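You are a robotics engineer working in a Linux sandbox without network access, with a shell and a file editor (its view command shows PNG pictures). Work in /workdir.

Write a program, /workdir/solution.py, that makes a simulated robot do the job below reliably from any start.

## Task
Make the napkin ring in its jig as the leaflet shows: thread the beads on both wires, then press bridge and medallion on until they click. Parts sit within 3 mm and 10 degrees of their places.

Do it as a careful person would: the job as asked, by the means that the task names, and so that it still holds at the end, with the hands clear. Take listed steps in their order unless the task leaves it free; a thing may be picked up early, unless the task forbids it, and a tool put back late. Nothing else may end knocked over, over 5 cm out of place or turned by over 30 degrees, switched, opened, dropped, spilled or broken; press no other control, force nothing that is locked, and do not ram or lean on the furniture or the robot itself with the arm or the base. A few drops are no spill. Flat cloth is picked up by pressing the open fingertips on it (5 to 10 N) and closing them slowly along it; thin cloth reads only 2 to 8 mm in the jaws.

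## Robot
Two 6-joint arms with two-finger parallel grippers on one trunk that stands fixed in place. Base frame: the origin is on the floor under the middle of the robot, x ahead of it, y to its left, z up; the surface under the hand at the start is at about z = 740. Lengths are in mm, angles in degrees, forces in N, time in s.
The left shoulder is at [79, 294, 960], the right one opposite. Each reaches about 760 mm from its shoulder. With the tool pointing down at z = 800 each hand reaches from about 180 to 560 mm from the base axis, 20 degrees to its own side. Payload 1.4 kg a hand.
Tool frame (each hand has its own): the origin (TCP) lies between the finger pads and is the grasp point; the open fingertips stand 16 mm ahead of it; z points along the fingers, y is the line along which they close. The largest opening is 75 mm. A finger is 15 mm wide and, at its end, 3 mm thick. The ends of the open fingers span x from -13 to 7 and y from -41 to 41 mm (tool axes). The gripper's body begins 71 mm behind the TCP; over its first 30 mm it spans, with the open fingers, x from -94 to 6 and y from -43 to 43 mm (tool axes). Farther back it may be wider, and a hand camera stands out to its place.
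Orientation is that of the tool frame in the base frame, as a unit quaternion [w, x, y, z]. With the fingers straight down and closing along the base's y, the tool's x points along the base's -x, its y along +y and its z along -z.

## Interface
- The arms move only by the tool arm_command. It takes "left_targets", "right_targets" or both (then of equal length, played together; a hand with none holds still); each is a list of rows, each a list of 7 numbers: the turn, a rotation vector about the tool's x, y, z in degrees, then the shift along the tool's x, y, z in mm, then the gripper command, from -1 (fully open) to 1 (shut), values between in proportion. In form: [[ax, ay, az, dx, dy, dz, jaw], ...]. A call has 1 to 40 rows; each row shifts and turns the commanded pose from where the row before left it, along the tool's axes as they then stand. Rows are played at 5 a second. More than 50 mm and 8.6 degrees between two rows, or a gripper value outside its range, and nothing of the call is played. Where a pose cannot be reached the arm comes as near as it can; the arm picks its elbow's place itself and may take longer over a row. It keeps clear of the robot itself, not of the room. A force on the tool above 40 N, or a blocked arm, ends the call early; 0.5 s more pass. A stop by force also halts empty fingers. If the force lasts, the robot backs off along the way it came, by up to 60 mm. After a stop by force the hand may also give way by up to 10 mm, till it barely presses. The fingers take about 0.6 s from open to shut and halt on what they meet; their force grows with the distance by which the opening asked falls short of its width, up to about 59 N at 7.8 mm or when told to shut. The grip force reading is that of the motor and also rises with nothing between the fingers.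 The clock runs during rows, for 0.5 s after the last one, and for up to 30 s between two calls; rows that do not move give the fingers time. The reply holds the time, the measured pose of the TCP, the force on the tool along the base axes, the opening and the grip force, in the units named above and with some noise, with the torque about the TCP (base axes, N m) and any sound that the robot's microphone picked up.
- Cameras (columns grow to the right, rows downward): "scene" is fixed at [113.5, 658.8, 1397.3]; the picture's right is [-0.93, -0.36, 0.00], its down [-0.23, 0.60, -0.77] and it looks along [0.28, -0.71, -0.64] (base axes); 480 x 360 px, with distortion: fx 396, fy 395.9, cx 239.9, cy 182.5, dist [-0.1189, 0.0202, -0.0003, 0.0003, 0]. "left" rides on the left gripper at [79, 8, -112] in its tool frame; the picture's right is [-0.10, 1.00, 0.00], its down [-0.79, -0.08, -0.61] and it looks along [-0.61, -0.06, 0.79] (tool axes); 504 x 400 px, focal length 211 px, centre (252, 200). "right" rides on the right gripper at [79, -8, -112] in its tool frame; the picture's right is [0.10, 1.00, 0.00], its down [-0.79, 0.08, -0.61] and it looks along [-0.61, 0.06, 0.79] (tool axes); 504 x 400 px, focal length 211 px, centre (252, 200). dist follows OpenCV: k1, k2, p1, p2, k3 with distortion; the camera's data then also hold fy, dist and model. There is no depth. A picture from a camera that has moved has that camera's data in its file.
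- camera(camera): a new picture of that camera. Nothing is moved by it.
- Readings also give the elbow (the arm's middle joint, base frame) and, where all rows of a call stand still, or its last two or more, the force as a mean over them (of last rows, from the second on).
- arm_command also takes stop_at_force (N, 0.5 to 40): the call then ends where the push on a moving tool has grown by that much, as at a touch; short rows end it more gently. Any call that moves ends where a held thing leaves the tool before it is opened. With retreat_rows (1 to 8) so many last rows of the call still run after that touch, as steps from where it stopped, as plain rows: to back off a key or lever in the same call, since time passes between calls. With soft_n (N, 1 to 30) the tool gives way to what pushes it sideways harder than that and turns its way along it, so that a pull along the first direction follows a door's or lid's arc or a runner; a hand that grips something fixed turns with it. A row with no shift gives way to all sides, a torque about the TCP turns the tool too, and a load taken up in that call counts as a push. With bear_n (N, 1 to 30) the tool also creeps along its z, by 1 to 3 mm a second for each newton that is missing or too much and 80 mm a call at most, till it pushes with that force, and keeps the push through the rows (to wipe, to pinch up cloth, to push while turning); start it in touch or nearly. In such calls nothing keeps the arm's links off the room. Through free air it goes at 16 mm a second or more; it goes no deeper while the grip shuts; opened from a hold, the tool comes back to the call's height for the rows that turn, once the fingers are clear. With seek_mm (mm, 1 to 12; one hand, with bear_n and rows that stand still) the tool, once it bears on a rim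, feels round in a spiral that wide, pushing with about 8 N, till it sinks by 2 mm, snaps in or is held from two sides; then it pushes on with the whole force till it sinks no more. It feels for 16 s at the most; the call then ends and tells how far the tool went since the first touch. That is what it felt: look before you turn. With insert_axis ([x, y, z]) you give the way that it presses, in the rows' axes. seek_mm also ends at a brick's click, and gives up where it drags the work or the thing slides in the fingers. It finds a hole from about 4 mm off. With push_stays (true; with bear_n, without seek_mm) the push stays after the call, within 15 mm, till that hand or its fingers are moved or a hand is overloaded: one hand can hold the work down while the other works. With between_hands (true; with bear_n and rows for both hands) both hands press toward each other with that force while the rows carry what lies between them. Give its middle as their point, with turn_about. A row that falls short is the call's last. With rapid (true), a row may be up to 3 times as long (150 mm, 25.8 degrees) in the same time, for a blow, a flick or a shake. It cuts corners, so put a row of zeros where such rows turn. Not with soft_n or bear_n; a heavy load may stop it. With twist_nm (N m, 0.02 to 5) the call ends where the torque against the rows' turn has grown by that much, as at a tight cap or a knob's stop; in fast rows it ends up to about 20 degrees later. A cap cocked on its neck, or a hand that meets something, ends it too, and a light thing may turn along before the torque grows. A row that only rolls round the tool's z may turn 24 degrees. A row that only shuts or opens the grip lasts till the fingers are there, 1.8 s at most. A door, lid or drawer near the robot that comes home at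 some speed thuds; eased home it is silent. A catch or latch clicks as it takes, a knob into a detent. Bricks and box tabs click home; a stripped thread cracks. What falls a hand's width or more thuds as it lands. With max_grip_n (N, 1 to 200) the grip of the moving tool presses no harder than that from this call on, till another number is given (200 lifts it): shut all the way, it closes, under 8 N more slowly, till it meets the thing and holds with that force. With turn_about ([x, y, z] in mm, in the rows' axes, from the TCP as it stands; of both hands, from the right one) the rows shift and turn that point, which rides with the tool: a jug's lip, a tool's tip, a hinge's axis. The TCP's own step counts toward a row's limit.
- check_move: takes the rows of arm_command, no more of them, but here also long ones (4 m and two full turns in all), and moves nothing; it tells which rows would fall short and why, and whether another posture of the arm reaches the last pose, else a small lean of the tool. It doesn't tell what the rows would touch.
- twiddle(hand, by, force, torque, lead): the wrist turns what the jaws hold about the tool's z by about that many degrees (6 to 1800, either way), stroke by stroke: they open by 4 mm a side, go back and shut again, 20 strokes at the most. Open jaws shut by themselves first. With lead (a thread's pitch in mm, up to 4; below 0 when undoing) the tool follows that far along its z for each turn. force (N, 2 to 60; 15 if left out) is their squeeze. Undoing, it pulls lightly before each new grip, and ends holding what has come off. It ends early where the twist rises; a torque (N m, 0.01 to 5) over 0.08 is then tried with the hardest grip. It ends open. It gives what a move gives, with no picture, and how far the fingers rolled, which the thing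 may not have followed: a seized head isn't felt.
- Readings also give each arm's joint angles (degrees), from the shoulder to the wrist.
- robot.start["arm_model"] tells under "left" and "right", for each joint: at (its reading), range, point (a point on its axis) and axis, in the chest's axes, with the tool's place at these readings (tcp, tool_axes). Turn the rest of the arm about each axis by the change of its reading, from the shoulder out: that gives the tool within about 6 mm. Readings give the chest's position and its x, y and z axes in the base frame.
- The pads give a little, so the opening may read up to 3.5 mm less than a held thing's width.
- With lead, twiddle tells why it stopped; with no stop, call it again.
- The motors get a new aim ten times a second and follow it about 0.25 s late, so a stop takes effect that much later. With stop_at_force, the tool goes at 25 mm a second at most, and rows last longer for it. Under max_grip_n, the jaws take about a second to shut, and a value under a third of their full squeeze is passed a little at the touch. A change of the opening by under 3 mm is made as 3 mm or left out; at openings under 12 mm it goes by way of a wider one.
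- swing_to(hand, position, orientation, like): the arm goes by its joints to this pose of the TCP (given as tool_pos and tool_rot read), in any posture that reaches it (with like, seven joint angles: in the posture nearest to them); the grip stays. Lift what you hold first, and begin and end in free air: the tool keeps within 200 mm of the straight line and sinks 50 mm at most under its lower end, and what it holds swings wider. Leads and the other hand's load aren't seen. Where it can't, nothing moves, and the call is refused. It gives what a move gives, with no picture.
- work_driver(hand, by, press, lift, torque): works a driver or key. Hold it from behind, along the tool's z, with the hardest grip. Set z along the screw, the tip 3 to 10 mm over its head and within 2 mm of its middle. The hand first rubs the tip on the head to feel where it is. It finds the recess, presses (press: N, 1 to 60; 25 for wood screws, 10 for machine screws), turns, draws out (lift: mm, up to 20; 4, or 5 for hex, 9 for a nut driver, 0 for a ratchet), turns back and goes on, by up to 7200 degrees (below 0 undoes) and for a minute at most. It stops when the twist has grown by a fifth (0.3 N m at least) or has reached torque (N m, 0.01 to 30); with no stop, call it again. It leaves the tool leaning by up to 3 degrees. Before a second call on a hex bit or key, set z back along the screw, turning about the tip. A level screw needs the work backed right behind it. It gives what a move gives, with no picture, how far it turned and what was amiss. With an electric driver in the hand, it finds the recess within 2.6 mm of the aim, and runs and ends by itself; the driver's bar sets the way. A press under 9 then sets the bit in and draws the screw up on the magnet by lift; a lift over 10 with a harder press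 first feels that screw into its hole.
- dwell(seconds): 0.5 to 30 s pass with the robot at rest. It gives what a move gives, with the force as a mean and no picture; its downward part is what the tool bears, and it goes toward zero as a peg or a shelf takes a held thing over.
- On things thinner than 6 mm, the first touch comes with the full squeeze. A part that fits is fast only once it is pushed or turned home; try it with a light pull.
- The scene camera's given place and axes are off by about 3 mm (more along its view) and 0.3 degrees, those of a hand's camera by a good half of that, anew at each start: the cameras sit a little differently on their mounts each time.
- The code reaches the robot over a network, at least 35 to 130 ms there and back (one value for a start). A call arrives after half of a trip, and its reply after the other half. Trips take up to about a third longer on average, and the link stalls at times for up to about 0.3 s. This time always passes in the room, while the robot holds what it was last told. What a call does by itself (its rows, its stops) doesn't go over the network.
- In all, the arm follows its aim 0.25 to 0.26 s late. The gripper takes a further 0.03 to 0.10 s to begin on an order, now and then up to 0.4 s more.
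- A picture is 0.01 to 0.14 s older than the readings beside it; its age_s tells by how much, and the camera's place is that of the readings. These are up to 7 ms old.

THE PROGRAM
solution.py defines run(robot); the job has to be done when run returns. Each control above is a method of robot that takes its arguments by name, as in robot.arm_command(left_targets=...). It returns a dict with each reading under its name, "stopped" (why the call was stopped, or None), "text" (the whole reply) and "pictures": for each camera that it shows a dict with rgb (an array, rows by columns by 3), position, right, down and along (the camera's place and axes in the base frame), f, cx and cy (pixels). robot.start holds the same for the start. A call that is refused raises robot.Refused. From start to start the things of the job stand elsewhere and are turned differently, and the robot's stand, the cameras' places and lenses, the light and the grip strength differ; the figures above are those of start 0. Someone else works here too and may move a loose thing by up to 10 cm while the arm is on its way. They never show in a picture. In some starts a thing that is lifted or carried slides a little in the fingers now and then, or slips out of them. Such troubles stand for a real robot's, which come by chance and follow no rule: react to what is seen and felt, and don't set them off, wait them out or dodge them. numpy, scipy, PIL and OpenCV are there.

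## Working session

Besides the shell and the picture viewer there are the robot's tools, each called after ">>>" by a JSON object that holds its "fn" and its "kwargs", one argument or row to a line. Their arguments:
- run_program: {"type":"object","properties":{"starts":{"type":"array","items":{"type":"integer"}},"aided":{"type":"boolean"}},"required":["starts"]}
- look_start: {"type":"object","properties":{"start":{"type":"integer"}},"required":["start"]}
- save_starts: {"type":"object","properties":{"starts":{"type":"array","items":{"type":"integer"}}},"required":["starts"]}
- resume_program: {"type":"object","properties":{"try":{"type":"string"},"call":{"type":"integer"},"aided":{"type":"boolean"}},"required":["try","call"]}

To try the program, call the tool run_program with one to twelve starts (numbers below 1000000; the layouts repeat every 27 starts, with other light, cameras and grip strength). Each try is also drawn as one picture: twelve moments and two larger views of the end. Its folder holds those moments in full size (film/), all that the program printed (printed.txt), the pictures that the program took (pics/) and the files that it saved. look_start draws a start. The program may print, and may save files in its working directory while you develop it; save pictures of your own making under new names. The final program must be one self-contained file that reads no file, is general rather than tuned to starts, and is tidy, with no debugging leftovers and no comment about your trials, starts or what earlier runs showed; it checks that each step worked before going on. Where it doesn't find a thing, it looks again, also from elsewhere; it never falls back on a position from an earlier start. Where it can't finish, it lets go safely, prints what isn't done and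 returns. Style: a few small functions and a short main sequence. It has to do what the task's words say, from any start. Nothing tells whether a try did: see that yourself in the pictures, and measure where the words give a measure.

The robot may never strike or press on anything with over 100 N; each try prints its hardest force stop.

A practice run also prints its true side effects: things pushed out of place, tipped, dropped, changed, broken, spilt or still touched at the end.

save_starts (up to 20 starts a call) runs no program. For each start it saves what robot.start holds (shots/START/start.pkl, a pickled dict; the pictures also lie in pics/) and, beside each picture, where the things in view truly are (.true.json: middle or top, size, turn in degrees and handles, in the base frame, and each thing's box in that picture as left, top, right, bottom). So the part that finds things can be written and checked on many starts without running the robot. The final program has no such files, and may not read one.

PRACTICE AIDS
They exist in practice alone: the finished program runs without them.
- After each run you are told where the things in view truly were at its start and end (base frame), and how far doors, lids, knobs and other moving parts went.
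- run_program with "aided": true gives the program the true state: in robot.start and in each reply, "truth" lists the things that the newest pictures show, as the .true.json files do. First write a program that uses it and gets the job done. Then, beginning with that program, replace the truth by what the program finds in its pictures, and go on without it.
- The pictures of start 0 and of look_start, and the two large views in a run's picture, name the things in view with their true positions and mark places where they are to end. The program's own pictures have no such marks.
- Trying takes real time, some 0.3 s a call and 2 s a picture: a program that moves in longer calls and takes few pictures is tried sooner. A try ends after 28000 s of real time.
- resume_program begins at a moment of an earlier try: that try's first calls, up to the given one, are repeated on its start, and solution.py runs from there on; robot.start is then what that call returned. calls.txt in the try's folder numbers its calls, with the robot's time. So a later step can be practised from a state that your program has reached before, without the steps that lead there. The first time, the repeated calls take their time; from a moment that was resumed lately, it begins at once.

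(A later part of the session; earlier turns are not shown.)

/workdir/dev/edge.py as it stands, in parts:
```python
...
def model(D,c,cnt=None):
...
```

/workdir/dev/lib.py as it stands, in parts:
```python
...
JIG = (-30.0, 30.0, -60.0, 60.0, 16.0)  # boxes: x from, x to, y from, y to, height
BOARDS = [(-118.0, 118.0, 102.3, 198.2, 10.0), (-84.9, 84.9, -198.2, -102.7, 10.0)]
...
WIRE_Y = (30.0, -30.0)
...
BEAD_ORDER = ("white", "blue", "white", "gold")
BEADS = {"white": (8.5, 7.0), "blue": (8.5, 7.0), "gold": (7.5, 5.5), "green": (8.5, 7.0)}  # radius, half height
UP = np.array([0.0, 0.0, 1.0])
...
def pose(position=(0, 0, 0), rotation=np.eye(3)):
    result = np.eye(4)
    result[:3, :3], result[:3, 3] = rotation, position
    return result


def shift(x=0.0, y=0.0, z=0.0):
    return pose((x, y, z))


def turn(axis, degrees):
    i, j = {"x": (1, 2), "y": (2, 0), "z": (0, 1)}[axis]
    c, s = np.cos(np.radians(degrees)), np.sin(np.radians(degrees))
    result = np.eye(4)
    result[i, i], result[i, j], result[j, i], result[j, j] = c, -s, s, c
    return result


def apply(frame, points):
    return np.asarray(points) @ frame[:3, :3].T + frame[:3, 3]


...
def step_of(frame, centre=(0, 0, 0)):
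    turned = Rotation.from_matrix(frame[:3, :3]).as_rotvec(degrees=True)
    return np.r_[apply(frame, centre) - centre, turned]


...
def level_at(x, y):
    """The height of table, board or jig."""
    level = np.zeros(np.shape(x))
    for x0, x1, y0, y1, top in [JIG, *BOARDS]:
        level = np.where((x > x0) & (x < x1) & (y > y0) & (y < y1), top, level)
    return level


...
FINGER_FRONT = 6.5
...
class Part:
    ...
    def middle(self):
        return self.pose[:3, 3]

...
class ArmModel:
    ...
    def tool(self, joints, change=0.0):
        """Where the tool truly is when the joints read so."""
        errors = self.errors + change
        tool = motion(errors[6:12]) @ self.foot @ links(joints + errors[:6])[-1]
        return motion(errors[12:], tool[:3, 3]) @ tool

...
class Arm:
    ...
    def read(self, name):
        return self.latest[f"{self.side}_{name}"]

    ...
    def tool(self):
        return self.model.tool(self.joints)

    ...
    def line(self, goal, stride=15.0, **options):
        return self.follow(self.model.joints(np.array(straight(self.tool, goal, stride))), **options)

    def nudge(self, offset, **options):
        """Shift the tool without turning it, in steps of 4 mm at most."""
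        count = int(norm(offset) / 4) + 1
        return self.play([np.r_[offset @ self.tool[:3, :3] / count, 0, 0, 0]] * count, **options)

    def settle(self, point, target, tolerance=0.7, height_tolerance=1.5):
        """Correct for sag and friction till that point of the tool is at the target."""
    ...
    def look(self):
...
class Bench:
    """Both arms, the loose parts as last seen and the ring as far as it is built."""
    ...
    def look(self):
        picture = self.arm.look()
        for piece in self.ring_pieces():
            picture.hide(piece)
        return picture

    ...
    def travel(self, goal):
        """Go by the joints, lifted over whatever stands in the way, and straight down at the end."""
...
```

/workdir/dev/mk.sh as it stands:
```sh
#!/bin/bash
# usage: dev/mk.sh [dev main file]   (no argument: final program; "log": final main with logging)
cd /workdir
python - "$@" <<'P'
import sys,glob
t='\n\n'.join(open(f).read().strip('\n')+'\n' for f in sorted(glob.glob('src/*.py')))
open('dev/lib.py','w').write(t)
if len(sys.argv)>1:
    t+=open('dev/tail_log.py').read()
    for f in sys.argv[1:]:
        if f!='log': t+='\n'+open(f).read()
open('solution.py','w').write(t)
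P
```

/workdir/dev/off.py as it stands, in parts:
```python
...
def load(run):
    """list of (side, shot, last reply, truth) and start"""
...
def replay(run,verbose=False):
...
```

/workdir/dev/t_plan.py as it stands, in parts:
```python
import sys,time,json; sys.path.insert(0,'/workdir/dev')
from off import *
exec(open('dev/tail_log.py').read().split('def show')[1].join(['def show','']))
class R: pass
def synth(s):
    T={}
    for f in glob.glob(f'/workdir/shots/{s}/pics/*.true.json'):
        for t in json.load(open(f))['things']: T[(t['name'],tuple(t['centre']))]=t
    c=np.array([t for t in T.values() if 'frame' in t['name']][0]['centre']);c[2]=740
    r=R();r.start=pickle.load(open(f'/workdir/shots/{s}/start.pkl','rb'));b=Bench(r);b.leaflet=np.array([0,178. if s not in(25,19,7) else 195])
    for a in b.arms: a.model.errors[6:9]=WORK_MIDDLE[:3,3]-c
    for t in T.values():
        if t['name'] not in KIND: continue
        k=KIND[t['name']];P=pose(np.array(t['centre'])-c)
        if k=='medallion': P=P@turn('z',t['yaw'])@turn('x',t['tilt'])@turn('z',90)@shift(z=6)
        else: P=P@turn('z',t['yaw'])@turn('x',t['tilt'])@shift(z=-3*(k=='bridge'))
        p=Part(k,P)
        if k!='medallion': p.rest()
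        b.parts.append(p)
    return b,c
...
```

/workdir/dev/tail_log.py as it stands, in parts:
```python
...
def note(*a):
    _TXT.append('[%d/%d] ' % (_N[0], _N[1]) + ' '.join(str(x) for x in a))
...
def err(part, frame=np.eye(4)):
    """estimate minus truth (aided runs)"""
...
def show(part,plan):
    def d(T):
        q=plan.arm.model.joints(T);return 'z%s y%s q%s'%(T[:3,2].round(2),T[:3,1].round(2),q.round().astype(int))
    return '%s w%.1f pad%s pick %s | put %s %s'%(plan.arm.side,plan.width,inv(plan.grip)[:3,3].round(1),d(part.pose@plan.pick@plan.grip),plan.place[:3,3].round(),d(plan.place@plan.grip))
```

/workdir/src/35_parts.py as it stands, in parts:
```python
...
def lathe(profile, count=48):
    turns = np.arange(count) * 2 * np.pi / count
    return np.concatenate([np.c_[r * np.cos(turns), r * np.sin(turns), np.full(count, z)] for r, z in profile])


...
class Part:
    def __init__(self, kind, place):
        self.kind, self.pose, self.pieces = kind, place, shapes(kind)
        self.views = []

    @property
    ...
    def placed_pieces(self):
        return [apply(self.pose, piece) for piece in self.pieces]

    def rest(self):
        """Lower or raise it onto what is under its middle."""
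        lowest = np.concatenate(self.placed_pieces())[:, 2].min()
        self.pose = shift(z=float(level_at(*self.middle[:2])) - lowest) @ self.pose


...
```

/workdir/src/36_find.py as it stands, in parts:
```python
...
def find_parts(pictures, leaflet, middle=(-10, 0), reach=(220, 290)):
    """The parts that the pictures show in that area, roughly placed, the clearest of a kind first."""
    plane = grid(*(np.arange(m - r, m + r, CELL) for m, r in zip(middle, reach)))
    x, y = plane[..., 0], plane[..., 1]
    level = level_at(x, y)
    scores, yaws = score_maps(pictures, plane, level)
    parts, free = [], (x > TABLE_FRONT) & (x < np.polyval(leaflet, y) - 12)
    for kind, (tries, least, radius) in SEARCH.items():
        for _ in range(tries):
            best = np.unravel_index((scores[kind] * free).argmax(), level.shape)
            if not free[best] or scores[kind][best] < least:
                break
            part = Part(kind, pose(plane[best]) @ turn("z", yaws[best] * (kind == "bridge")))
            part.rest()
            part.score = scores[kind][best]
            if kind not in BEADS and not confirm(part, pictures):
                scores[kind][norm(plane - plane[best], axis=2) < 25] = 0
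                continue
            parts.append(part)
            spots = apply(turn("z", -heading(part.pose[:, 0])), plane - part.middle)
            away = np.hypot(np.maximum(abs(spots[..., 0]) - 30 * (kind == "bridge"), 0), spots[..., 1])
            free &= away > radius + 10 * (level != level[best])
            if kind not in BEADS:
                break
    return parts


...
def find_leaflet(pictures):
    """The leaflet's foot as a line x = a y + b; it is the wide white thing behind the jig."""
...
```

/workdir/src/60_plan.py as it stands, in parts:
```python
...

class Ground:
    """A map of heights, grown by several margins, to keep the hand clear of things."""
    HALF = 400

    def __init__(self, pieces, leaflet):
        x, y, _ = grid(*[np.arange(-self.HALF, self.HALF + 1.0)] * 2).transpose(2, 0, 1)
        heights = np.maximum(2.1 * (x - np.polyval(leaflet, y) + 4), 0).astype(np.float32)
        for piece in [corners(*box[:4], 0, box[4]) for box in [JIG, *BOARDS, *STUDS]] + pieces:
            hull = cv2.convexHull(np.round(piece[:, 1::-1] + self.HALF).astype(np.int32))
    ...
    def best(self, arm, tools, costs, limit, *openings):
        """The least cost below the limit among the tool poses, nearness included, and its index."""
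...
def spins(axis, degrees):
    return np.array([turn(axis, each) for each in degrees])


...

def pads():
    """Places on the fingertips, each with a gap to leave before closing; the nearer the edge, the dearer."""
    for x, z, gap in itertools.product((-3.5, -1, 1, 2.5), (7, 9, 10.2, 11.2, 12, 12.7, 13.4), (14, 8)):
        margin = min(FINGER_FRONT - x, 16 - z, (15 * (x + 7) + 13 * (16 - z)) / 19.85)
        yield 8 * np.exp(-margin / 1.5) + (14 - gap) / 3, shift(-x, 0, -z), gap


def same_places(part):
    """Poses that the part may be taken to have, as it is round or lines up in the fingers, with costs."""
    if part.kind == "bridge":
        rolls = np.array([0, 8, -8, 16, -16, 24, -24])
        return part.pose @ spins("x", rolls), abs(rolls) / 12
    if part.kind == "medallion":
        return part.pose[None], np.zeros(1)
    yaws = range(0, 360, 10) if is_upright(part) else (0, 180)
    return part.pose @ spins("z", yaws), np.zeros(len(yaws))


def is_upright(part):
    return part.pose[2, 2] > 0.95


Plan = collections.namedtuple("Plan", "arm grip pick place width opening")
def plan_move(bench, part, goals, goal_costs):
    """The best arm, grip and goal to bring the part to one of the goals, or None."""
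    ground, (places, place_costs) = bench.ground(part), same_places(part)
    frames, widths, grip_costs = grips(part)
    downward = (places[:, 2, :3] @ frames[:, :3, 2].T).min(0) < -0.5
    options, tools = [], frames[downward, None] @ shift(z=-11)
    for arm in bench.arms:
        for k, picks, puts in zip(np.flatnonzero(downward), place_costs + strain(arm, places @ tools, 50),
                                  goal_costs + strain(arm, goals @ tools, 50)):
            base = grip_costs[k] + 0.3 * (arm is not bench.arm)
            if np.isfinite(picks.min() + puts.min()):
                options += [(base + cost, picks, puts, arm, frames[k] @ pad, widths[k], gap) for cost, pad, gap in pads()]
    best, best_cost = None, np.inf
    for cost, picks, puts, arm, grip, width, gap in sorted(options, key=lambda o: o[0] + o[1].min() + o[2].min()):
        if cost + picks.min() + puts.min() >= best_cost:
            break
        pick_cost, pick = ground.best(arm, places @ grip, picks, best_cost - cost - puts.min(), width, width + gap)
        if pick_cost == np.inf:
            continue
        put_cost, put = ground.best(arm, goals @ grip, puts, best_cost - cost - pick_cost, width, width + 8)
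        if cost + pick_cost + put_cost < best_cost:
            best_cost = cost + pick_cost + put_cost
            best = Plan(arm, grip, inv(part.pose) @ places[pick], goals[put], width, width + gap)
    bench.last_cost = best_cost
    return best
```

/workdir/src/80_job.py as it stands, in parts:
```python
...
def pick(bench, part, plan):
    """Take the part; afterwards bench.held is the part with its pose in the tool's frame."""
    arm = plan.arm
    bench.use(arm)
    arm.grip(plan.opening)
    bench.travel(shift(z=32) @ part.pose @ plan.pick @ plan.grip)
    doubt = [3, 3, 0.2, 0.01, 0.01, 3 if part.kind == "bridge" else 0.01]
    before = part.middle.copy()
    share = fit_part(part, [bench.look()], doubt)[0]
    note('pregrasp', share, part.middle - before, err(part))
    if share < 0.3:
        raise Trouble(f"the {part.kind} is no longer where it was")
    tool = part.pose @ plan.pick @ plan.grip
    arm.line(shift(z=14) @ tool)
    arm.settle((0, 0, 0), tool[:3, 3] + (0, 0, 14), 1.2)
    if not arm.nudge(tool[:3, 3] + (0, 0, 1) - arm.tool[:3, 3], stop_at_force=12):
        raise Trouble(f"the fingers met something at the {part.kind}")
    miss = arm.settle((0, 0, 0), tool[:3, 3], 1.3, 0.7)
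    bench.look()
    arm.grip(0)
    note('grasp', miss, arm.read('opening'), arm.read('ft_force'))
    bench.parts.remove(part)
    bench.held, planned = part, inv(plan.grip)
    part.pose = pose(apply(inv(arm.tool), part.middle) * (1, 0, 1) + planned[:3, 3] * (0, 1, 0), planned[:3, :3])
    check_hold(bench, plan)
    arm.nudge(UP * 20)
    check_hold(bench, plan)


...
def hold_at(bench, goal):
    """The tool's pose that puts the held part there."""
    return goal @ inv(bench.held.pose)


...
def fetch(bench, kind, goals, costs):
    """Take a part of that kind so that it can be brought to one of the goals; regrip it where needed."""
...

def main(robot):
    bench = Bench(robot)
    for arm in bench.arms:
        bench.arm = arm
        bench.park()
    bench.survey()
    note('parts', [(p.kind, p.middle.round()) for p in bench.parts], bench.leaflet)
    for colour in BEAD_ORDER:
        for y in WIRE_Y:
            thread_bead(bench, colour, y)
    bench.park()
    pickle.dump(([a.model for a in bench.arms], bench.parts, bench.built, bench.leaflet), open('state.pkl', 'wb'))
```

```bash
cd /workdir && python - <<'E'
s=open('src/60_plan.py').read()
a=s.index("def pads()");b=s.index("def same_places")
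s=s[:a]+'''def pads():
    """Places on the fingertips, each with a gap to leave before closing; the nearer the edge, the dearer."""
    for x, z, (gap, y) in itertools.product((-3.5, -1, 1, 2.5), (7, 9, 10.2, 11.2, 12, 12.7, 13.4), GAPS):
        margin = min(FINGER_FRONT - x, 16 - z, (15 * (x + 7) + 13 * (16 - z)) / 19.85)
        yield 8 * np.exp(-margin / 1.5) + 20 / (gap - 2 * abs(y) + 1) - 4 / 3, shift(-x, 0, -z), gap, shift(y=y)


'''+s[b:]
s=s.replace("class Ground:","GAPS = [(14, 0), (8, 0), (10, 2.5), (10, -2.5), (10, 4), (10, -4)]  # beyond the part's width; how far off the middle\n\n\nclass Ground:")
s=s.replace("""options += [(base + cost, picks, puts, arm, frames[k] @ pad, widths[k], gap) for cost, pad, gap in pads()]""","""options += [(base + cost, picks, puts, arm, frames[k] @ pad, widths[k], gap, aside)
                            for cost, pad, gap, aside in PADS]""")
s=s.replace("for cost, picks, puts, arm, grip, width, gap in sorted","for cost, picks, puts, arm, grip, width, gap, aside in sorted")
s=s.replace("ground.best(arm, places @ grip, picks,","ground.best(arm, places @ grip @ aside, picks,")
s=s.replace("Plan(arm, grip, inv(part.pose) @ places[pick], goals[put]","Plan(arm, grip, inv(part.pose) @ places[pick] @ grip @ aside, goals[put]")
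s=s.replace("def same_places","PADS = list(pads())\n\n\ndef same_places")
open('src/60_plan.py','w').write(s)
s=open('src/80_job.py').read()
s=s.replace("part.pose @ plan.pick @ plan.grip","part.pose @ plan.pick")
open('src/80_job.py','w').write(s)
s=open('dev/tail_log.py').read()
s=s.replace("part.pose@plan.pick@plan.grip","part.pose@plan.pick")
open('dev/tail_log.py','w').write(s)
E
dev/mk.sh log; python dev/t_plan.py bridge 1 6 7 9 23 26 2>&1 | cut -c1-230;time python dev/t_plan.py medallion,bead 2>&1 | cut -c1-210
```

```text
1 bridge [-100   83    6] 0s c6.5  g8 left w9.0 pad[-10.5 -0. 13.1] pick z[0.09 0.01 -1. ] y[-0.07 1. 0. ] q[-23 45 94 36 -2 -27] | put [0. 0. 84.] z[0.99 -0.09 -0.1 ] y[0.1 -0. 0.99] q[-43 59 118 -80 -38 85]
6 bridge [101  64   6] 0s c10.6  g8 left w9.0 pad[-9.7 0. 17.8] pick z[0.35 0.12 -0.93] y[-0.64 0.76 -0.14] q[-15 72 41 49 -12 -54] | put [0. 0. 84.] z[0.92 -0.34 -0.2 ] y[0.21 -0. 0.98] q[-31 51 135 -85 -10 84]
7 bridge [ 140 -149    6] 0s c13.4  g14 right w9.0 pad[9.1 0. 16.8] pick z[0.17 0.24 -0.96] y[0.98 -0.14 0.14] q[17 76 38 53 -10 115] | put [0. 0. 84.] z[0.94 -0.26 -0.2 ] y[-0.21 0. -0.98] q[63 78 50 7 74 -49]
9 bridge [88 54  6] 0s c9.1  g8 left w9.0 pad[-14. -0. 13.4] pick z[0.23 -0.16 -0.96] y[-0.79 0.55 -0.28] q[-27 72 44 48 2 -82] | put [0. 0. 84.] z[0.99 -0. -0.1 ] y[0.1 -0. 0.99] q[-58 63 102 -64 -58 80]
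23 bridge [-129  141    6] 1s c11.8  g10 left w15.5 pad[-1. 3.2 13.4] pick z[0. 0.09 -1. ] y[1. -0.05 0. ] q[-44 42 102 39 -4 49] | put [0. 0. 84.] z[0.99 -0.09 -0.1 ] y[-0.1 0. -0.99] q[-50 58 122 -81 -45 -97]
26 bridge [ -72 -175   16] 0s c6.8  g14 right w9.0 pad[13.6 0. 8.6] pick z[0.09 -0.24 -0.97] y[0.94 0.34 0. ] q[18 35 109 36 15 88] | put [0. 0. 84.] z[0.96 0.26 -0.1 ] y[-0.1 0. -0.99] q[53 59 119 -81 38 -84]
0 white [-135  143    8] 0s cinf REGRIP None
0 medallion [  35 -150   22] 0s c0.4  g14 left w56.0 pad[-0.8 0. 7.2] pick z[0.54 -0.45 -0.71] y[0.64 0.77 0. ] q[-42 58 78 -1 -1 -1] | put [0. 0. 96.] z[0.54 -0.45 -0.71] y[0.64 0.77 0. ] q[-29 27 114 -5 8 8]
1 medallion [-174  -85   12] 0s c0.6  g14 left w56.0 pad[-2.3 0. 8. ] pick z[0.03 -0.5 -0.87] y[1. 0.05 0. ] q[-45 40 106 11 20 38] | put [0. 0. 96.] z[0.49 -0.09 -0.87] y[0.17 0.98 0. ] q[-30 44 77 30 -10 -18]
2 gold [-106   82    7] 0s cinf REGRIP None
2 medallion [  10 -139   22] 0s c2.9  g14 right w56.0 pad[-0.6 -0. 7.1] pick z[0.26 -0.59 -0.77] y[0.91 0.41 0. ] q[22 59 68 52 40 88] | put [0. 0. 96.] z[-0.11 0.63 -0.77] y[-0.98 -0.17 0. ] q[20 59 50 63 -39 
3 blue [57 89  8] 0s cinf REGRIP None
3 medallion [  86 -192   20] 1s c0.7 REGRIP g14 right w56.0 pad[-1. 0. 6.5] pick z[0.46 0.31 -0.83] y[-0.43 0.9 0.1 ] q[20 52 83 11 -8 -1] | put [-170. -150. 13.] z[0. -0. -1.] y[0.17 0.98 0. ] q[40 39 106 35 0
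3 medallion [-170 -150   12] 0s c0.4  g14 left w56.0 pad[-1.6 -0. 6.6] pick z[0.2 -0.17 -0.97] y[0.64 0.77 0. ] q[-55 44 97 25 -4 -15] | put [0. 0. 96.] z[0.2 -0.17 -0.97] y[0.64 0.77 0. ] q[-26 42 78 45 4 14]
4 medallion [-132   -5   12] 0s c0.3  g14 left w56.0 pad[-1.6 -0. 6.6] pick z[0.22 -0.13 -0.97] y[0.52 0.86 0. ] q[-36 31 120 14 -1 -5] | put [0. 0. 96.] z[0.22 -0.13 -0.97] y[0.5 0.87 0. ] q[-26 42 78 45 1 4]
5 white [ -85 -125    7] 1s cinf REGRIP None
5 medallion [  16 -146   22] 0s c0.9  g14 right w56.0 pad[-1.6 0. 6.6] pick z[0.17 -0.2 -0.97] y[0.75 0.66 0. ] q[14 47 86 39 13 62] | put [0. 0. 96.] z[0.13 0.22 -0.97] y[-0.87 0.5 0. ] q[31 48 67 52 -7 -28]
6 medallion [  15 -123   22] 0s c0.9  g14 left w56.0 pad[-2.4 0. 8.2] pick z[0.57 -0.01 -0.82] y[0.02 1. 0. ] q[-38 62 63 26 -20 -32] | put [0. 0. 96.] z[0.1 -0.56 -0.82] y[0.98 0.17 0. ] q[-17 46 74 43 31 59]
7 medallion [  20 -139   22] 0s c0.7  g14 left w56.0 pad[-2.3 0. 8. ] pick z[0.5 0.02 -0.87] y[-0.03 1. 0. ] q[-42 60 64 33 -20 -39] | put [0. 0. 96.] z[0.17 -0.47 -0.87] y[0.94 0.34 0. ] q[-21 34 93 32 22 45]
8 medallion [ -18 -140   22] 0s c0.5  g14 left w56.0 pad[-0.4 0. 8.2] pick z[0.54 -0.2 -0.82] y[0.34 0.94 0. ] q[-48 55 76 17 -15 -23] | put [0. 0. 96.] z[0.5 -0.29 -0.82] y[0.5 0.87 0. ] q[-31 31 101 12 -1 -1]
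9 medallion [-160  -86   12] 0s c0.5  g14 left w56.0 pad[-2.4 0. 8.2] pick z[0.29 -0.5 -0.82] y[0.87 0.5 0. ] q[-60 45 100 0 0 0] | put [0. 0. 96.] z[0.44 -0.37 -0.82] y[0.64 0.77 0. ] q[-40 43 82 20 0 0]
10 medallion [ 107 -168   13] 0s c1.3  g14 right w56.0 pad[1.1 0. 10. ] pick z[0.59 -0.16 -0.79] y[0.11 0.99 -0.11] q[25 57 76 16 23 22] | put [0. 0. 96.] z[0.2 0.54 -0.82] y[-0.94 0.34 0. ] q[36 46 75 29 -19 -
11 medallion [-158  -49   12] 0s c1.1  g14 left w56.0 pad[-2.1 0. 7.9] pick z[-0.22 -0.36 -0.91] y[0.86 -0.52 0. ] q[-49 45 95 32 24 70] | put [0. 0. 96.] z[0.42 0.07 -0.91] y[-0.17 0.98 0. ] q[-39 49 66 48 -19
12 medallion [-109  -55   12] 0s c0.4  g14 left w56.0 pad[-2.4 0. 8.2] pick z[0.54 -0.2 -0.82] y[0.34 0.94 0. ] q[-39 46 97 3 -11 -16] | put [0. 0. 96.] z[0.44 -0.37 -0.82] y[0.64 0.77 0. ] q[-24 50 68 28 9 13]
13 gold [ 60 -85   7] 0s cinf REGRIP None
13 medallion [-169  113   12] 0s c0.5  g14 left w56.0 pad[-2.2 0. 8. ] pick z[0.35 -0.36 -0.87] y[0.72 0.69 0. ] q[-44 23 140 -12 1 2] | put [0. 0. 96.] z[0.38 -0.32 -0.87] y[0.64 0.77 0. ] q[-40 47 73 30 0 0]
14 medallion [-143   -9   12] 0s c0.5  g14 left w56.0 pad[-1.6 -0. 6.6] pick z[0.26 -0.02 -0.97] y[0.09 1. 0. ] q[-44 36 111 21 -9 -38] | put [0. 0. 96.] z[0.17 -0.2 -0.97] y[0.77 0.64 0. ] q[-31 48 68 50 5 18]
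15 medallion [-107  -32   12] 0s c0.4  g14 left w56.0 pad[-2.2 0. 8. ] pick z[0.34 -0.37 -0.87] y[0.73 0.68 0. ] q[-42 34 120 -3 3 4] | put [0. 0. 96.] z[0.38 -0.32 -0.87] y[0.64 0.77 0. ] q[-30 34 94 22 5 9]
16 medallion [-142 -180   12] 0s c0.4  g14 left w56.0 pad[-2.4 0. 8.2] pick z[0.35 -0.46 -0.82] y[0.8 0.6 0. ] q[-53 51 89 5 0 0] | put [0. 0. 96.] z[0.44 -0.37 -0.82] y[0.64 0.77 0. ] q[-27 40 87 19 8 11]
17 medallion [68 25 12] 0s c0.6  g14 left w56.0 pad[-1.6 0. 7.8] pick z[0.25 -0.08 -0.97] y[0.31 0.95 0. ] q[-20 62 61 42 0 -2] | put [0. 0. 96.] z[0.24 0.09 -0.97] y[-0.34 0.94 0. ] q[-26 43 76 51 -11 -45]
18 medallion [-115   27   12] 0s c1.2  g14 right w56.0 pad[-1.6 -0. 6.6] pick z[-0.12 0.23 -0.97] y[-0.89 -0.45 0. ] q[42 43 97 36 -14 -74] | put [0. 0. 96.] z[0.25 -0.04 -0.97] y[0.17 0.98 0. ] q[31 49 65 54 1
19 medallion [130  26  12] 1s c2.7 REGRIP g14 left w56.0 pad[-0.6 -0. 7.1] pick z[0.6 -0.23 -0.77] y[0.36 0.93 0. ] q[-21 71 50 19 0 0] | put [-170. -150. 13.] z[-0.41 -0.49 -0.77] y[0.77 -0.64 0. ] q[-45 60 68
19 medallion [-170 -150   12] 0s c0.7  g14 left w56.0 pad[-2.2 0. 8. ] pick z[0.47 -0.17 -0.87] y[0.34 0.94 0. ] q[-57 48 90 17 -18 -33] | put [0. 0. 96.] z[0.25 -0.43 -0.87] y[0.87 0.5 0. ] q[-25 46 73 35 17 3
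20 medallion [-157   32   12] 0s c1.1  g14 left w56.0 pad[-2.1 0. 7.9] pick z[-0.19 -0.38 -0.91] y[0.89 -0.45 0. ] q[-41 35 112 26 24 75] | put [0. 0. 96.] z[0.42 0.07 -0.91] y[-0.17 0.98 0. ] q[-39 49 66 48 -1
21 medallion [-153   79   12] 0s c0.6  g14 left w56.0 pad[-2.1 -0. 7.9] pick z[0.07 -0.42 -0.91] y[0.99 0.16 0. ] q[-36 26 129 6 17 42] | put [0. 0. 96.] z[0.4 -0.14 -0.91] y[0.34 0.94 0. ] q[-37 45 75 36 -7 -1
22 medallion [-143  -36   12] 0s c1.5  g14 right w56.0 pad[-3.1 0. 6.5] pick z[-0.14 0.1 -0.98] y[0.56 0.83 0. ] q[21 38 111 37 -8 54] | put [0. 0. 96.] z[0.09 -0.15 -0.98] y[-0.87 -0.5 0. ] q[34 48 70 63 10 -8
23 medallion [-179  -74   12] 0s c1.7  g14 right w56.0 pad[-2.6 0. 6.7] pick z[0.07 -0.33 -0.94] y[-0.98 -0.21 0. ] q[52 41 110 42 15 -49] | put [0. 0. 96.] z[-0.12 0.32 -0.94] y[0.94 0.34 0. ] q[19 53 65 63 -2
24 medallion [  -5 -152   22] 0s c1.1  g14 right w56.0 pad[-1.6 -0. 6.6] pick z[0.21 0.16 -0.97] y[-0.6 0.8 0. ] q[6 40 100 27 -8 -30] | put [0. 0. 96.] z[0.17 -0.2 -0.97] y[0.77 0.64 0. ] q[26 46 71 60 15 76]
25 medallion [ 139 -178   12] 0s c0.7  g14 right w56.0 pad[-0.8 0. 7.2] pick z[0.64 0.3 -0.71] y[-0.42 0.91 0. ] q[14 65 65 5 -8 -8] | put [0. 0. 96.] z[0.66 0.24 -0.71] y[-0.34 0.94 0. ] q[40 47 80 10 14 14]
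26 white [ 2 70  7] 0s c3.7  g14 left w17.0 pad[-1. 0. 13.4] pick z[0.02 -0.5 -0.87] y[1. 0.03 0. ] q[-23 50 87 30 27 62] | put [0. 30. 89.] z[0.38 -0.32 -0.87] y[0.64 0.77 0. ] q[-32 36 92 22 4 7]
26 medallion [101  -7  12] 0s c0.6  g14 left w56.0 pad[-0.4 -0. 7. ] pick z[0.48 -0.32 -0.82] y[0.56 0.83 0. ] q[-30 65 60 20 2 3] | put [0. 0. 96.] z[0.1 -0.56 -0.82] y[0.98 0.17 0. ] q[-30 43 80 33 26 44]
real	0m45.551s
user	0m45.258s
sys	0m0.309s
```

>>> {"fn": "run_program", "kwargs": {
  "starts": [1],
  "aided": true
}}

```text
start 1: the program ran to its end; ended at 351 s after 241 calls; force stops 0; side effects: none; picture: runs/012_start1/film.png
truly, at the start (base frame, mm): white bead middle [572.0, -111.0, 757.0], turned -135.0 degrees; white bead middle [586.0, 157.0, 757.0], turned -117.0 degrees; blue bead middle [516.0, -99.0, 757.0], turned 65.0 degrees; blue bead middle [445.0, 34.0, 747.0], turned 141.0 degrees; white bead middle [430.0, 81.0, 747.0], turned -119.0 degrees; white bead middle [600.0, 106.0, 747.0], turned 70.0 degrees; gold bead middle [349.0, -94.0, 745.0], turned -163.0 degrees; gold bead middle [608.0, -97.0, 755.0], turned 108.0 degrees; brass bridge middle [425.0, 136.0, 746.0], turned -176.0 degrees; jar medallion middle [351.0, -35.0, 746.0], turned -167.0 degrees; brass ring frame middle [525.0, 50.0, 785.0], turned -90.0 degrees; green bead middle [477.0, 176.0, 757.0], turned 180.0 degrees; drip pan middle [598.0, -315.0, 758.0], turned 180.0 degrees; green bead middle [573.0, 224.0, 757.0], turned 180.0 degrees
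truly, at the end (base frame, mm): white bead middle [525.0, 80.0, 793.0], turned -95.0 degrees; white bead middle [525.0, 20.0, 793.0], turned -135.0 degrees; blue bead middle [525.0, 20.0, 779.0], turned 82.0 degrees; blue bead middle [525.0, 80.0, 779.0], turned 156.0 degrees; white bead middle [525.0, 80.0, 765.0], turned -107.0 degrees; white bead middle [525.0, 21.0, 765.0], turned 71.0 degrees; gold bead middle [525.0, 20.0, 805.0], turned -161.0 degrees; gold bead middle [525.0, 80.0, 805.0], turned 126.0 degrees; brass bridge middle [425.0, 136.0, 746.0], turned -176.0 degrees; jar medallion middle [351.0, -35.0, 746.0], turned -167.0 degrees; green bead middle [477.0, 176.0, 757.0], turned 180.0 degrees; green bead middle [573.0, 224.0, 757.0], turned 180.0 degrees; drip pan middle [598.0, -315.0, 758.0], turned 180.0 degrees; drip pan middle [598.0, -400.0, 758.0], turned 180.0 degrees; small roof middle [620.0, 403.0, 762.0], turned -95.0 degrees; drip pan middle [598.0, -485.0, 758.0], turned 180.0 degrees
Traceback (most recent call last):
  File "solution.py", line 1227, in run
    try: main(Proxy(robot))
         ~~~~^^^^^^^^^^^^^^
  File "solution.py", line 1199, in main
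    pickle.dump(([a.model for a in bench.arms], bench.parts, bench.built, bench.leaflet), open('state.pkl', 'wb'))
    ~~~~~~~~~~~^^^^^^^^^^^^^^^^^^^^^^^^^^^^^^^^^^^^^^^^^^^^^^^^^^^^^^^^^^^^^^^^^^^^^^^^^^^^^^^^^^^^^^^^^^^^^^^^^^^
_pickle.PicklingError: Can't pickle <class '<run_path>.ArmModel'>: import of module '<run_path>' failed
```

```bash
cd /workdir; grep -v -E "^ |Traceback|parts" runs/012_start1/notes.txt | cut -c1-200 | head -70; tail -4 runs/012_start1/calls.txt | cut -c1-200; ls runs/012_start1/pics/*.png | wc -l
```

```text
[35/55] inspected white [-95.77  30.77   6.61] [ 0. -0.  1.] ERR [-0.8 -0.2 -0.4] tilt 0 yaw -119
[35/55] plan left w17.0 pad[ 2.5  0.  11.2] pick z[ 0.38 -0.32 -0.87] y[0.64 0.77 0.  ] q[-31  34 118  -5   2   9] | put [ 0. 30. 89.] z[ 0.43 -0.25 -0.87] y[0.5  0.87 0.  ] q[-26  39  86  22   0   5]
[37/58] pregrasp 0.7142857142857143 [-0.13  0.4  -0.  ] ERR [-0.9  0.2 -0.4] tilt 0 yaw -119
[40/62] grasp [-0.71  0.16  0.06] 15.0 [-1.8, 0.8, 1.3]
[44/67] over [ 0.13  0.24 -0.47] ERR [-0.1  0.8 -6.5] tilt 0 yaw -108
[45/68] down True [ 1.68 30.44 74.27] [-2.7, 1.0, 0.8]
[46/69] down True [ 1.64 30.73 32.8 ] [0.8, -0.4, 1.2]
[48/72] seat [0.89] ERR [0. 0. 0.] tilt 0 yaw -108
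[51/77] inspected white [75.28 55.75  6.32] [-0. -0.  1.] ERR [ 0.3 -0.3 -0.7] tilt 0 yaw 70
[51/77] plan left w17.0 pad[ 2.5  0.  12. ] pick z[ 0.44 -0.37 -0.82] y[0.64 0.77 0.  ] q[-19  57  75  12  10  19] | put [  0. -30.  89.] z[ 0.44 -0.37 -0.82] y[0.64 0.77 0.  ] q[-32  42  84  17   3  
[53/80] pregrasp 0.7586206896551724 [-0.42  0.4  -0.  ] ERR [-0.1  0.2 -0.7] tilt 0 yaw 70
[58/86] grasp [-0.92  0.42 -0.51] 14.3 [-1.9, 0.8, 0.5]
[63/92] over [-0.18 -0.57  1.1 ] ERR [  1.2   1.6 -11.1] tilt 0 yaw 71
[64/93] down True [  1.27 -30.24  76.73] [-0.9, 0.7, 1.0]
[65/94] down True [  1.33 -29.41  30.89] [-2.3, 0.8, 0.9]
[67/97] seat [0.86] ERR [1. 0. 0.] tilt 0 yaw 71
[70/102] inspected blue [-80.36 -15.89   6.46] [ 0. -0.  1.] ERR [-0.4  0.1 -0.5] tilt 0 yaw 141
[70/102] plan left w17.0 pad[ 2.5  0.  12. ] pick z[ 0.44 -0.37 -0.82] y[0.64 0.77 0.  ] q[-36  38 113  -9   1   5] | put [ 0. 30. 89.] z[ 0.5  -0.29 -0.82] y[0.5  0.87 0.  ] q[-26  35  95  12   0   4
[72/105] pregrasp 1.0 [ 0.1  -0.18 -0.  ] ERR [-0.3 -0.1 -0.5] tilt 0 yaw 141
[75/109] grasp [-0.6  -0.69  0.02] 16.0 [2.1, 0.3, 0.3]
[79/114] over [ 0.45 -0.27 -0.67] ERR [ 2.5  1.3 -7.3] tilt 0 yaw 151
[80/115] down True [ 1.86 30.97 75.59] [-1.9, 0.2, 0.4]
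[81/116] down True [ 1.59 30.19 46.67] [0.5, 0.7, 1.3]
[83/119] seat [0.89] ERR [0. 1. 0.] tilt 0 yaw 156
[87/125] inspected blue [  -8.69 -149.38   16.69] [-0. -0.  1.] ERR [ 0.3 -0.4 -0.3] tilt 0 yaw 65
[87/125] plan right w17.0 pad[ 2.5  0.  11.2] pick z[ 0.66  0.24 -0.71] y[-0.34  0.94  0.  ] q[ 24  40 114 -19   2   4] | put [  0. -30.  89.] z[ 0.54  0.45 -0.71] y[-0.64  0.77  0.  ] q[33 41 90  3 -
[89/128] pregrasp 1.0 [-0.96 -0.21 -0.03] ERR [-0.6 -0.6 -0.3] tilt 0 yaw 65
[93/133] grasp [-0.72  0.12 -0.49] 16.0 [0.5, 0.1, 1.8]
[97/138] over [ 0.51 -0.01 -0.7 ] ERR [-1.5  0.  -6.3] tilt 0 yaw 85
[98/139] down True [  1.35 -30.78  76.18] [-0.4, -0.9, 0.6]
[99/140] down True [ -0.41 -29.77  46.16] [-4.3, -3.1, 1.3]
[101/143] seat [0.94] ERR [1. 0. 0.] tilt 0 yaw 82
[104/148] inspected white [  47.07 -161.65   16.68] [0. 0. 1.] ERR [ 0.1 -0.6 -0.3] tilt 0 yaw -135
[104/148] plan right w17.0 pad[ 2.5  0.  11.2] pick z[ 0.71 -0.   -0.71] y[ 0.  1. -0.] q[24 48 96 -7 15 18] | put [ 0. 30. 89.] z[ 0.54  0.45 -0.71] y[-0.64  0.77  0.  ] q[39 49 76  9 -2  0] 0.780983
[106/151] pregrasp 1.0 [-0.59  0.01 -0.01] ERR [-0.5 -0.6 -0.3] tilt 0 yaw -135
[110/156] grasp [ 0.14 -0.17 -0.09] 15.3 [-2.4, -0.5, 1.2]
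[115/162] over [-0.41  0.53 -0.88] ERR [ 1.4 -2.5 -8.1] tilt 1 yaw -95
[116/163] down True [ 0.53 30.37 75.43] [3.4, 2.1, 0.5]
[117/164] down True [-0.37 30.27 60.78] [1.0, 2.2, 0.7]
[119/167] seat [0.67] ERR [0. 0. 0.] tilt 0 yaw -95
[123/173] inspected white [ 75.58 168.93  16.57] [ 0. -0.  1.] ERR [-0.4 -0.1 -0.4] tilt 0 yaw -115
[123/173] plan left w17.0 pad[ 2.5  0.  12. ] pick z[ 0.42 -0.07 -0.91] y[0.17 0.98 0.  ] q[-10  56  70  25  -2   2] | put [  0. -30.  89.] z[ 0.37 -0.21 -0.91] y[0.5  0.87 0.  ] q[-33  51  64  37  -3
[125/176] pregrasp 1.0 [-0.57  0.48 -0.  ] ERR [-1.   0.4 -0.4] tilt 0 yaw -115
[129/181] grasp [-0.71 -0.58 -0.08] 15.0 [2.1, -1.2, 0.3]
[133/186] over [ 0.17  0.13 -1.18] ERR [-1.2 -1.1 -0.8] tilt 0 yaw -136
[134/187] down True [  0.46 -30.01  76.92] [0.4, -0.2, 0.3]
[135/188] down True [  2.07 -29.73  60.78] [1.5, -0.8, 1.3]
[137/191] seat [0.63] ERR [1. 0. 0.] tilt 0 yaw -135
[141/197] inspected gold [  83.44 -147.03   14.95] [-0. -0.  1.] ERR [ 0.4 -0.  -0. ] tilt 0 yaw 108
[141/197] plan right w15.0 pad[ 2.5  0.  13.4] pick z[ 0.54  0.2  -0.82] y[-0.34  0.94  0.  ] q[20 59 69 16 -1  0] | put [ 0. 30. 88.] z[ 0.44  0.37 -0.82] y[-0.64  0.77  0.  ] q[39 57 55 32 -2 -1] 1.
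[143/200] pregrasp 0.8 [-0.85 -0.18 -0.02] ERR [-0.4 -0.2 -0.1] tilt 0 yaw 108
[148/206] grasp [-0.23 -0.17 -0.06] 13.3 [-0.3, -0.8, 1.6]
[152/211] over [ 0.05 -0.38  0.2 ] ERR [-0.  -1.6 -9.7] tilt 1 yaw 128
[153/212] down True [ 0.92 29.02 75.03] [2.9, 2.7, -0.3]
[154/213] down True [ 0.12 30.1  74.02] [-0.9, -0.4, 1.0]
[156/216] seat [0.6] ERR [0.  0.  0.5] tilt 0 yaw 126
[159/221] inspected gold [-176.63 -144.64    5.27] [ 0. -0.  1.] ERR [-0.6 -0.6  0.3] tilt 0 yaw -163
[159/221] plan right w15.0 pad[ 2.5  0.  12.7] pick z[ 0.38  0.32 -0.87] y[-0.64  0.77  0.  ] q[ 35  25 136 -11  -4  -4] | put [  0. -30.  88.] z[ 0.38  0.32 -0.87] y[-0.64  0.77  0.  ] q[34 53 62 35 
[161/224] pregrasp 0.88 [-0.37 -0.7  -0.01] ERR [-1.  -1.3  0.3] tilt 0 yaw -163
[165/229] grasp [ 0.14 -0.1  -0.03] 12.6 [1.0, 1.0, 0.4]
[170/235] over [ 0.03  0.29 -0.29] ERR [-1.  -1.3 -8.2] tilt 0 yaw -163
[171/236] down True [  1.04 -30.1   75.6 ] [-0.5, -0.5, 0.6]
[172/237] down True [  0.21 -29.68  73.  ] [5.7, 3.9, -0.7]
[174/240] seat [0.67] ERR [0.  0.  0.5] tilt 0 yaw -161
_pickle.PicklingError: Can't pickle <class '<run_path>.ArmModel'>: import of module '<run_path>' failed

238 345.9 s arm_command
239 347.1 s arm_command
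240 347.1 s camera
241 350.8 s arm_command
69
```

```bash
cd /workdir && sed -i "s|        else: P=P@turn('z',t\['yaw'\])@turn('x',t\['tilt'\])@shift(z=-3\*(k=='bridge'))|        elif k=='bridge': P=P@turn('z',t['yaw'])@turn('x',t['tilt'])@shift(z=-3)\n        else: P=P@turn('z',t['yaw'])@turn('y',min(t['tilt'],180-t['tilt']))|; s|if k!='medallion': p.rest()|if k=='bridge': p.rest()|" dev/t_plan.py && python dev/t_plan.py bead 0 2 3 5 13 2>&1 | cut -c1-230; python - <<'E'
import sys; sys.path.insert(0,'dev')
from t_plan import *
for s in range(27):
    b,c=synth(s);o=[]
    for p in b.parts:
        if p.kind in BEAD_ORDER:
            x,y,z=p.middle
            d=min(max(x0-x,x-x1,y0-y,y-y1) if max(x0-x,x-x1,y0-y,y-y1)>0 else -max(x0-x,x-x1,y0-y,y-y1) for x0,x1,y0,y1,_ in BOARDS+[JIG])
            if d<6 or abs(z-level_at(x,y)-BEADS[p.kind][1])>1.2: o.append((p.kind,p.middle.round().tolist(),round(d,1)))
    print(s,len(b.parts),o)
E
```

```text
0 white [-135  143    8] 2s c8.8 REGRIP g10 left w17.0 pad[1. 0. 11.2] pick z[0.05 -0.63 -0.78] y[1. 0.09 0. ] q[-6 24 138 9 38 75] | put [-170. 140. 9.] z[0.17 0.62 -0.77] y[0.97 -0.26 0. ] q[-51 49 111 46 -31 47]
2 gold [-106   82    7] 1s c1.5 REGRIP g14 left w15.0 pad[2.5 0. 12. ] pick z[0.07 0.12 -0.99] y[0.87 -0.5 0. ] q[-46 56 74 51 -8 74] | put [-110. 0. 6.] z[0.5 -0.5 -0.71] y[0.71 0.71 0. ] q[-45 42 113 -21 0 0]
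3 blue [57 89  8] 1s cinf REGRIP None
13 gold [ 60 -85   7] 1s c5.8 REGRIP g8 right w15.0 pad[1. 0. 12.7] pick z[0.41 -0.36 -0.84] y[0.66 0.75 0. ] q[25 55 77 33 30 62] | put [-170. -120. 7.] z[-0.41 -0.11 -0.91] y[-0.26 0.97 0. ] q[24 53 91 61 -4 8]
0 11 []
1 12 [('white', [61.0, 107.0, 17.0], np.float64(4.7)), ('gold', [83.0, -147.0, 15.0], np.float64(1.9))]
2 12 [('gold', [-106.0, 82.0, 7.0], np.float64(20.3))]
3 12 []
4 12 []
5 12 [('white', [-85.0, -125.0, 17.0], np.float64(0.1))]
6 12 []
7 12 []
8 12 []
9 11 []
10 12 []
11 12 []
12 12 []
13 12 [('gold', [60.0, -85.0, 7.0], np.float64(17.7))]
14 12 []
15 12 []
16 12 []
17 12 []
18 11 []
19 12 []
20 12 []
21 12 [('gold', [81.0, -151.0, 15.0], np.float64(3.9))]
22 12 []
23 12 []
24 12 []
25 12 []
26 10 []
```

```bash
cd /workdir && python - <<'E'
s=open('src/35_parts.py').read()
s=s.replace('''        """Lower or raise it onto what is under its middle."""
        lowest = np.concatenate(self.placed_pieces())[:, 2].min()
        self.pose = shift(z=float(level_at(*self.middle[:2])) - lowest) @ self.pose
''','''        """Lower or raise it onto the nearest level under its middle."""
        around = self.middle + lathe([(3, 0)], 8)
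        drops = level_at(around[:, 0], around[:, 1]) - np.concatenate(self.placed_pieces())[:, 2].min()
        self.pose = shift(z=min(drops, key=abs)) @ self.pose
''')
s=s.replace("        self.views = []\n","")
open('src/35_parts.py','w').write(s)
s=open('src/36_find.py').read()
s=s.replace("""part = Part(kind, pose(plane[best]) @ turn""","""part = Part(kind, pose(plane[best] + (level[best] + 7) * UP) @ turn""")
open('src/36_find.py','w').write(s)
s=open('src/60_plan.py').read()
s=s.replace('''    yaws = range(0, 360, 10) if is_upright(part) else (0, 180)
    return part.pose @ spins("z", yaws), np.zeros(len(yaws))
''','''    if is_upright(part):
        return part.pose @ spins("z", range(0, 360, 10)), np.zeros(36)
    yaws = np.arange(-90, 90, 10)
    places = pose(part.middle) @ spins("z", yaws) @ pose(rotation=part.pose[:3, :3])
    return np.r_[places, places @ turn("z", 180)], np.tile(np.minimum((yaws / 15) ** 2, 8), 2)
''')
open('src/60_plan.py','w').write(s)
s=open('src/80_job.py').read()
s=s[:s.index("def main(robot)")]
open('src/80_job.py','w').write(s)
s=open('dev/tail_log.py').read()
s+='''
def save_state(bench,name):
    f=lambda L:[(p.kind,p.pose) for p in L]
    pickle.dump(dict(models={a.side:dict(a.model.__dict__) for a in bench.arms},arms={a.side:(a.asked_opening,a.clicks) for a in bench.arms},arm=bench.arm.side,parts=f(bench.parts),built=f(bench.built),held=f([bench.held] if bench.held else []),leaflet=bench.leaflet),open(name+'.state','wb'))
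    note('STATE',name)
def load_state(robot,path):
    D=pickle.load(open('/workdir/runs/'+path+'.state','rb'));now=robot.start
    robot.start=dict(now,pictures=pickle.load(open('/workdir/shots/1/start.pkl','rb'))['pictures']);robot.start.update({k:v for k,v in pickle.load(open('/workdir/shots/1/start.pkl','rb')).items() if 'tool' in k})
    bench=Bench(robot);robot.start=now;bench.arms[0].latest.update(now)
    for a in bench.arms:
        a.model.__dict__.update(D['models'][a.side]);a.asked_opening,a.clicks=D['arms'][a.side]
        if a.side==D['arm']: bench.arm=a
    f=lambda L:[Part(k,p) for k,p in L]
    bench.parts,bench.built,bench.leaflet=f(D['parts']),f(D['built']),D['leaflet'];bench.held=(f(D['held'])+[None])[0]
    return bench
def truth(name):
    T=[d['truth'] for n,k,d in _LOG if d.get('truth') and n in('camera','start')]
    return [(t['centre'],t['yaw'],t['tilt']) for t in (T[-1] if T else []) if name in t['name']]
'''
open('dev/tail_log.py','w').write(s)
E
dev/mk.sh log; python dev/t_plan.py bead 0 2 3 13 2>&1 | cut -c1-230
cat > /tmp/st.py <<'E'
import sys; sys.path.insert(0,'/workdir/dev')
from off import *
P,M,S=replay('runs/012_start1');lf=find_leaflet(P[:8]);F=find_parts(P[:8],lf)
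print(np.array([p.share for p in P]))
built=[(c,shift(0,y,z)) for c,z in zip(BEAD_ORDER,(25,39,53,65.5)) for y in WIRE_Y]
pickle.dump(dict(models={h:dict(M[h].__dict__) for h in M},arms={'left':(25,0),'right':(23,0)},arm='right',parts=[(p.kind,p.pose) for p in F if p.kind not in BEAD_ORDER],built=built,held=[],leaflet=lf),open('runs/012_start1/beads.state','wb'))
E
python /tmp/st.py
cat > dev/x3.py <<'E'
def main(robot):
    bench=load_state(robot,'012_start1/beads')
    rolls=np.array([0,6,-6,12,-12])
    goals=np.array([shift(0,0,88)@turn('z',y)@turn('x',r) for y in(90,-90) for r in rolls]);costs=np.tile((rolls/8)**2,2)
    plan=fetch(bench,'bridge',goals,costs)
    arm,part=bench.arm,bench.held
    bench.look();note('held',err(part,arm.tool),arm.read('opening'))
    bench.travel(shift(z=8)@hold_at(bench,plan.place))
    p=bench.look();note('over',p.placed,arm.model.share,err(part,arm.tool),arm.read('opening'))
    arm.line(hold_at(bench,plan.place));arm.settle(part.middle,plan.place[:3,3])
    p=bench.look();note('over',p.placed,arm.model.share,err(part,arm.tool),step_of(arm.tool@part.pose@inv(plan.place),plan.place[:3,3]))
    robot.camera(camera='scene');note(truth('bridge'),truth('frame'))
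    save_state(bench,'over')
    for k in range(8):
        ok=arm.nudge(-UP*2.5,stop_at_force=15);robot.camera(camera='scene')
        note(ok,apply(arm.tool,part.middle),arm.read('ft_force'),truth('bridge'))
        if not ok: break
    bench.look()
    note(arm.latest['text'])
E
dev/mk.sh dev/x3.py
```

```text
0 white [-135  143    8] 3s c7.6 REGRIP g10 left w17.0 pad[2.5 0. 12. ] pick z[0.03 0.36 -0.93] y[1. -0.09 -0. ] q[-39 41 112 39 -17 55] | put [-170. -150. 9.] z[0.38 -0.66 -0.64] y[0.87 0.5 0. ] q[-58 38 127 -35 1 1]
2 gold [-106   82    7] 1s c1.5 REGRIP g14 left w15.0 pad[2.5 0. 12. ] pick z[0.07 0.12 -0.99] y[0.87 -0.5 0. ] q[-46 56 74 51 -8 74] | put [-110. 0. 6.] z[0.5 -0.5 -0.71] y[0.71 0.71 0. ] q[-45 42 113 -21 0 0]
3 blue [57 89  8] 1s c11.2 REGRIP g14 left w17.0 pad[2.5 0. 12. ] pick z[0.16 -0.68 -0.72] y[0.97 0.22 0. ] q[-3 51 87 26 42 68] | put [-170. 30. 8.] z[-0.33 -0.09 -0.94] y[-0.26 0.97 0. ] q[-22 46 101 49 12 -36]
13 gold [ 60 -85   7] 2s c5.8 REGRIP g8 right w15.0 pad[1. 0. 12.7] pick z[0.41 -0.36 -0.84] y[0.66 0.75 0. ] q[25 55 77 33 30 62] | put [-170. -120. 7.] z[-0.41 -0.11 -0.91] y[-0.26 0.97 0. ] q[24 53 91 61 -4 8]
[0.98 1.   0.96 0.92 0.94 0.98 0.92 0.9  0.86 0.87 0.96 1.   0.95 0.93 0.97 1.   0.95 0.9  0.98 0.97 0.92 0.81 0.95 0.92 0.7  0.72 0.76 0.65 0.94 0.9  0.9  0.98 0.88 0.73 0.94 0.94 0.86 0.87 0.64
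 0.53 0.86 0.82 0.87 0.89 0.75 0.74 0.77 0.8  0.78 0.98 0.89 0.85 0.9  0.86 0.89 0.68 0.81 0.77 0.85 0.85 0.89 0.86 0.83 0.8  0.86 0.85]
```

>>> {"fn": "resume_program", "kwargs": {
  "try": "012_start1",
  "call": 241,
  "aided": true
}}

```text
start 1: the program ran to its end; ended at 388 s after 41 calls; force stops 0; side effects: ring bridge is still touched; picture: runs/013_start1/film.png
truly, at the start (base frame, mm): white bead middle [572.0, -111.0, 757.0], turned -135.0 degrees; white bead middle [586.0, 157.0, 757.0], turned -117.0 degrees; blue bead middle [516.0, -99.0, 757.0], turned 65.0 degrees; blue bead middle [445.0, 34.0, 747.0], turned 141.0 degrees; white bead middle [430.0, 81.0, 747.0], turned -119.0 degrees; white bead middle [600.0, 106.0, 747.0], turned 70.0 degrees; gold bead middle [349.0, -94.0, 745.0], turned -163.0 degrees; gold bead middle [608.0, -97.0, 755.0], turned 108.0 degrees; brass bridge middle [425.0, 136.0, 746.0], turned -176.0 degrees; jar medallion middle [351.0, -35.0, 746.0], turned -167.0 degrees; brass ring frame middle [525.0, 50.0, 785.0], turned -90.0 degrees; green bead middle [477.0, 176.0, 757.0], turned 180.0 degrees; drip pan middle [598.0, -315.0, 758.0], turned 180.0 degrees; green bead middle [573.0, 224.0, 757.0], turned 180.0 degrees
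truly, at the end (base frame, mm): white bead middle [525.0, 80.0, 793.0], turned -95.0 degrees; white bead middle [525.0, 20.0, 793.0], turned -136.0 degrees; blue bead middle [524.0, 20.0, 779.0], turned 82.0 degrees; blue bead middle [525.0, 79.0, 779.0], turned 156.0 degrees; white bead middle [525.0, 79.0, 765.0], turned -108.0 degrees; white bead middle [525.0, 20.0, 765.0], turned 71.0 degrees; gold bead middle [525.0, 20.0, 805.0], turned -161.0 degrees; gold bead middle [525.0, 79.0, 805.0], turned 126.0 degrees; brass bridge middle [526.0, 50.0, 823.0], turned 89.0 degrees; jar medallion middle [351.0, -35.0, 746.0], turned -167.0 degrees; brass ring frame middle [525.0, 50.0, 785.0], turned -90.0 degrees; green bead middle [477.0, 176.0, 757.0], turned 180.0 degrees; green bead middle [573.0, 224.0, 757.0], turned 180.0 degrees; leaflet middle [816.0, 101.0, 873.0], turned -77.0 degrees; drip pan middle [598.0, -315.0, 758.0], turned 180.0 degrees; drip pan middle [598.0, -400.0, 758.0], turned 180.0 degrees
```

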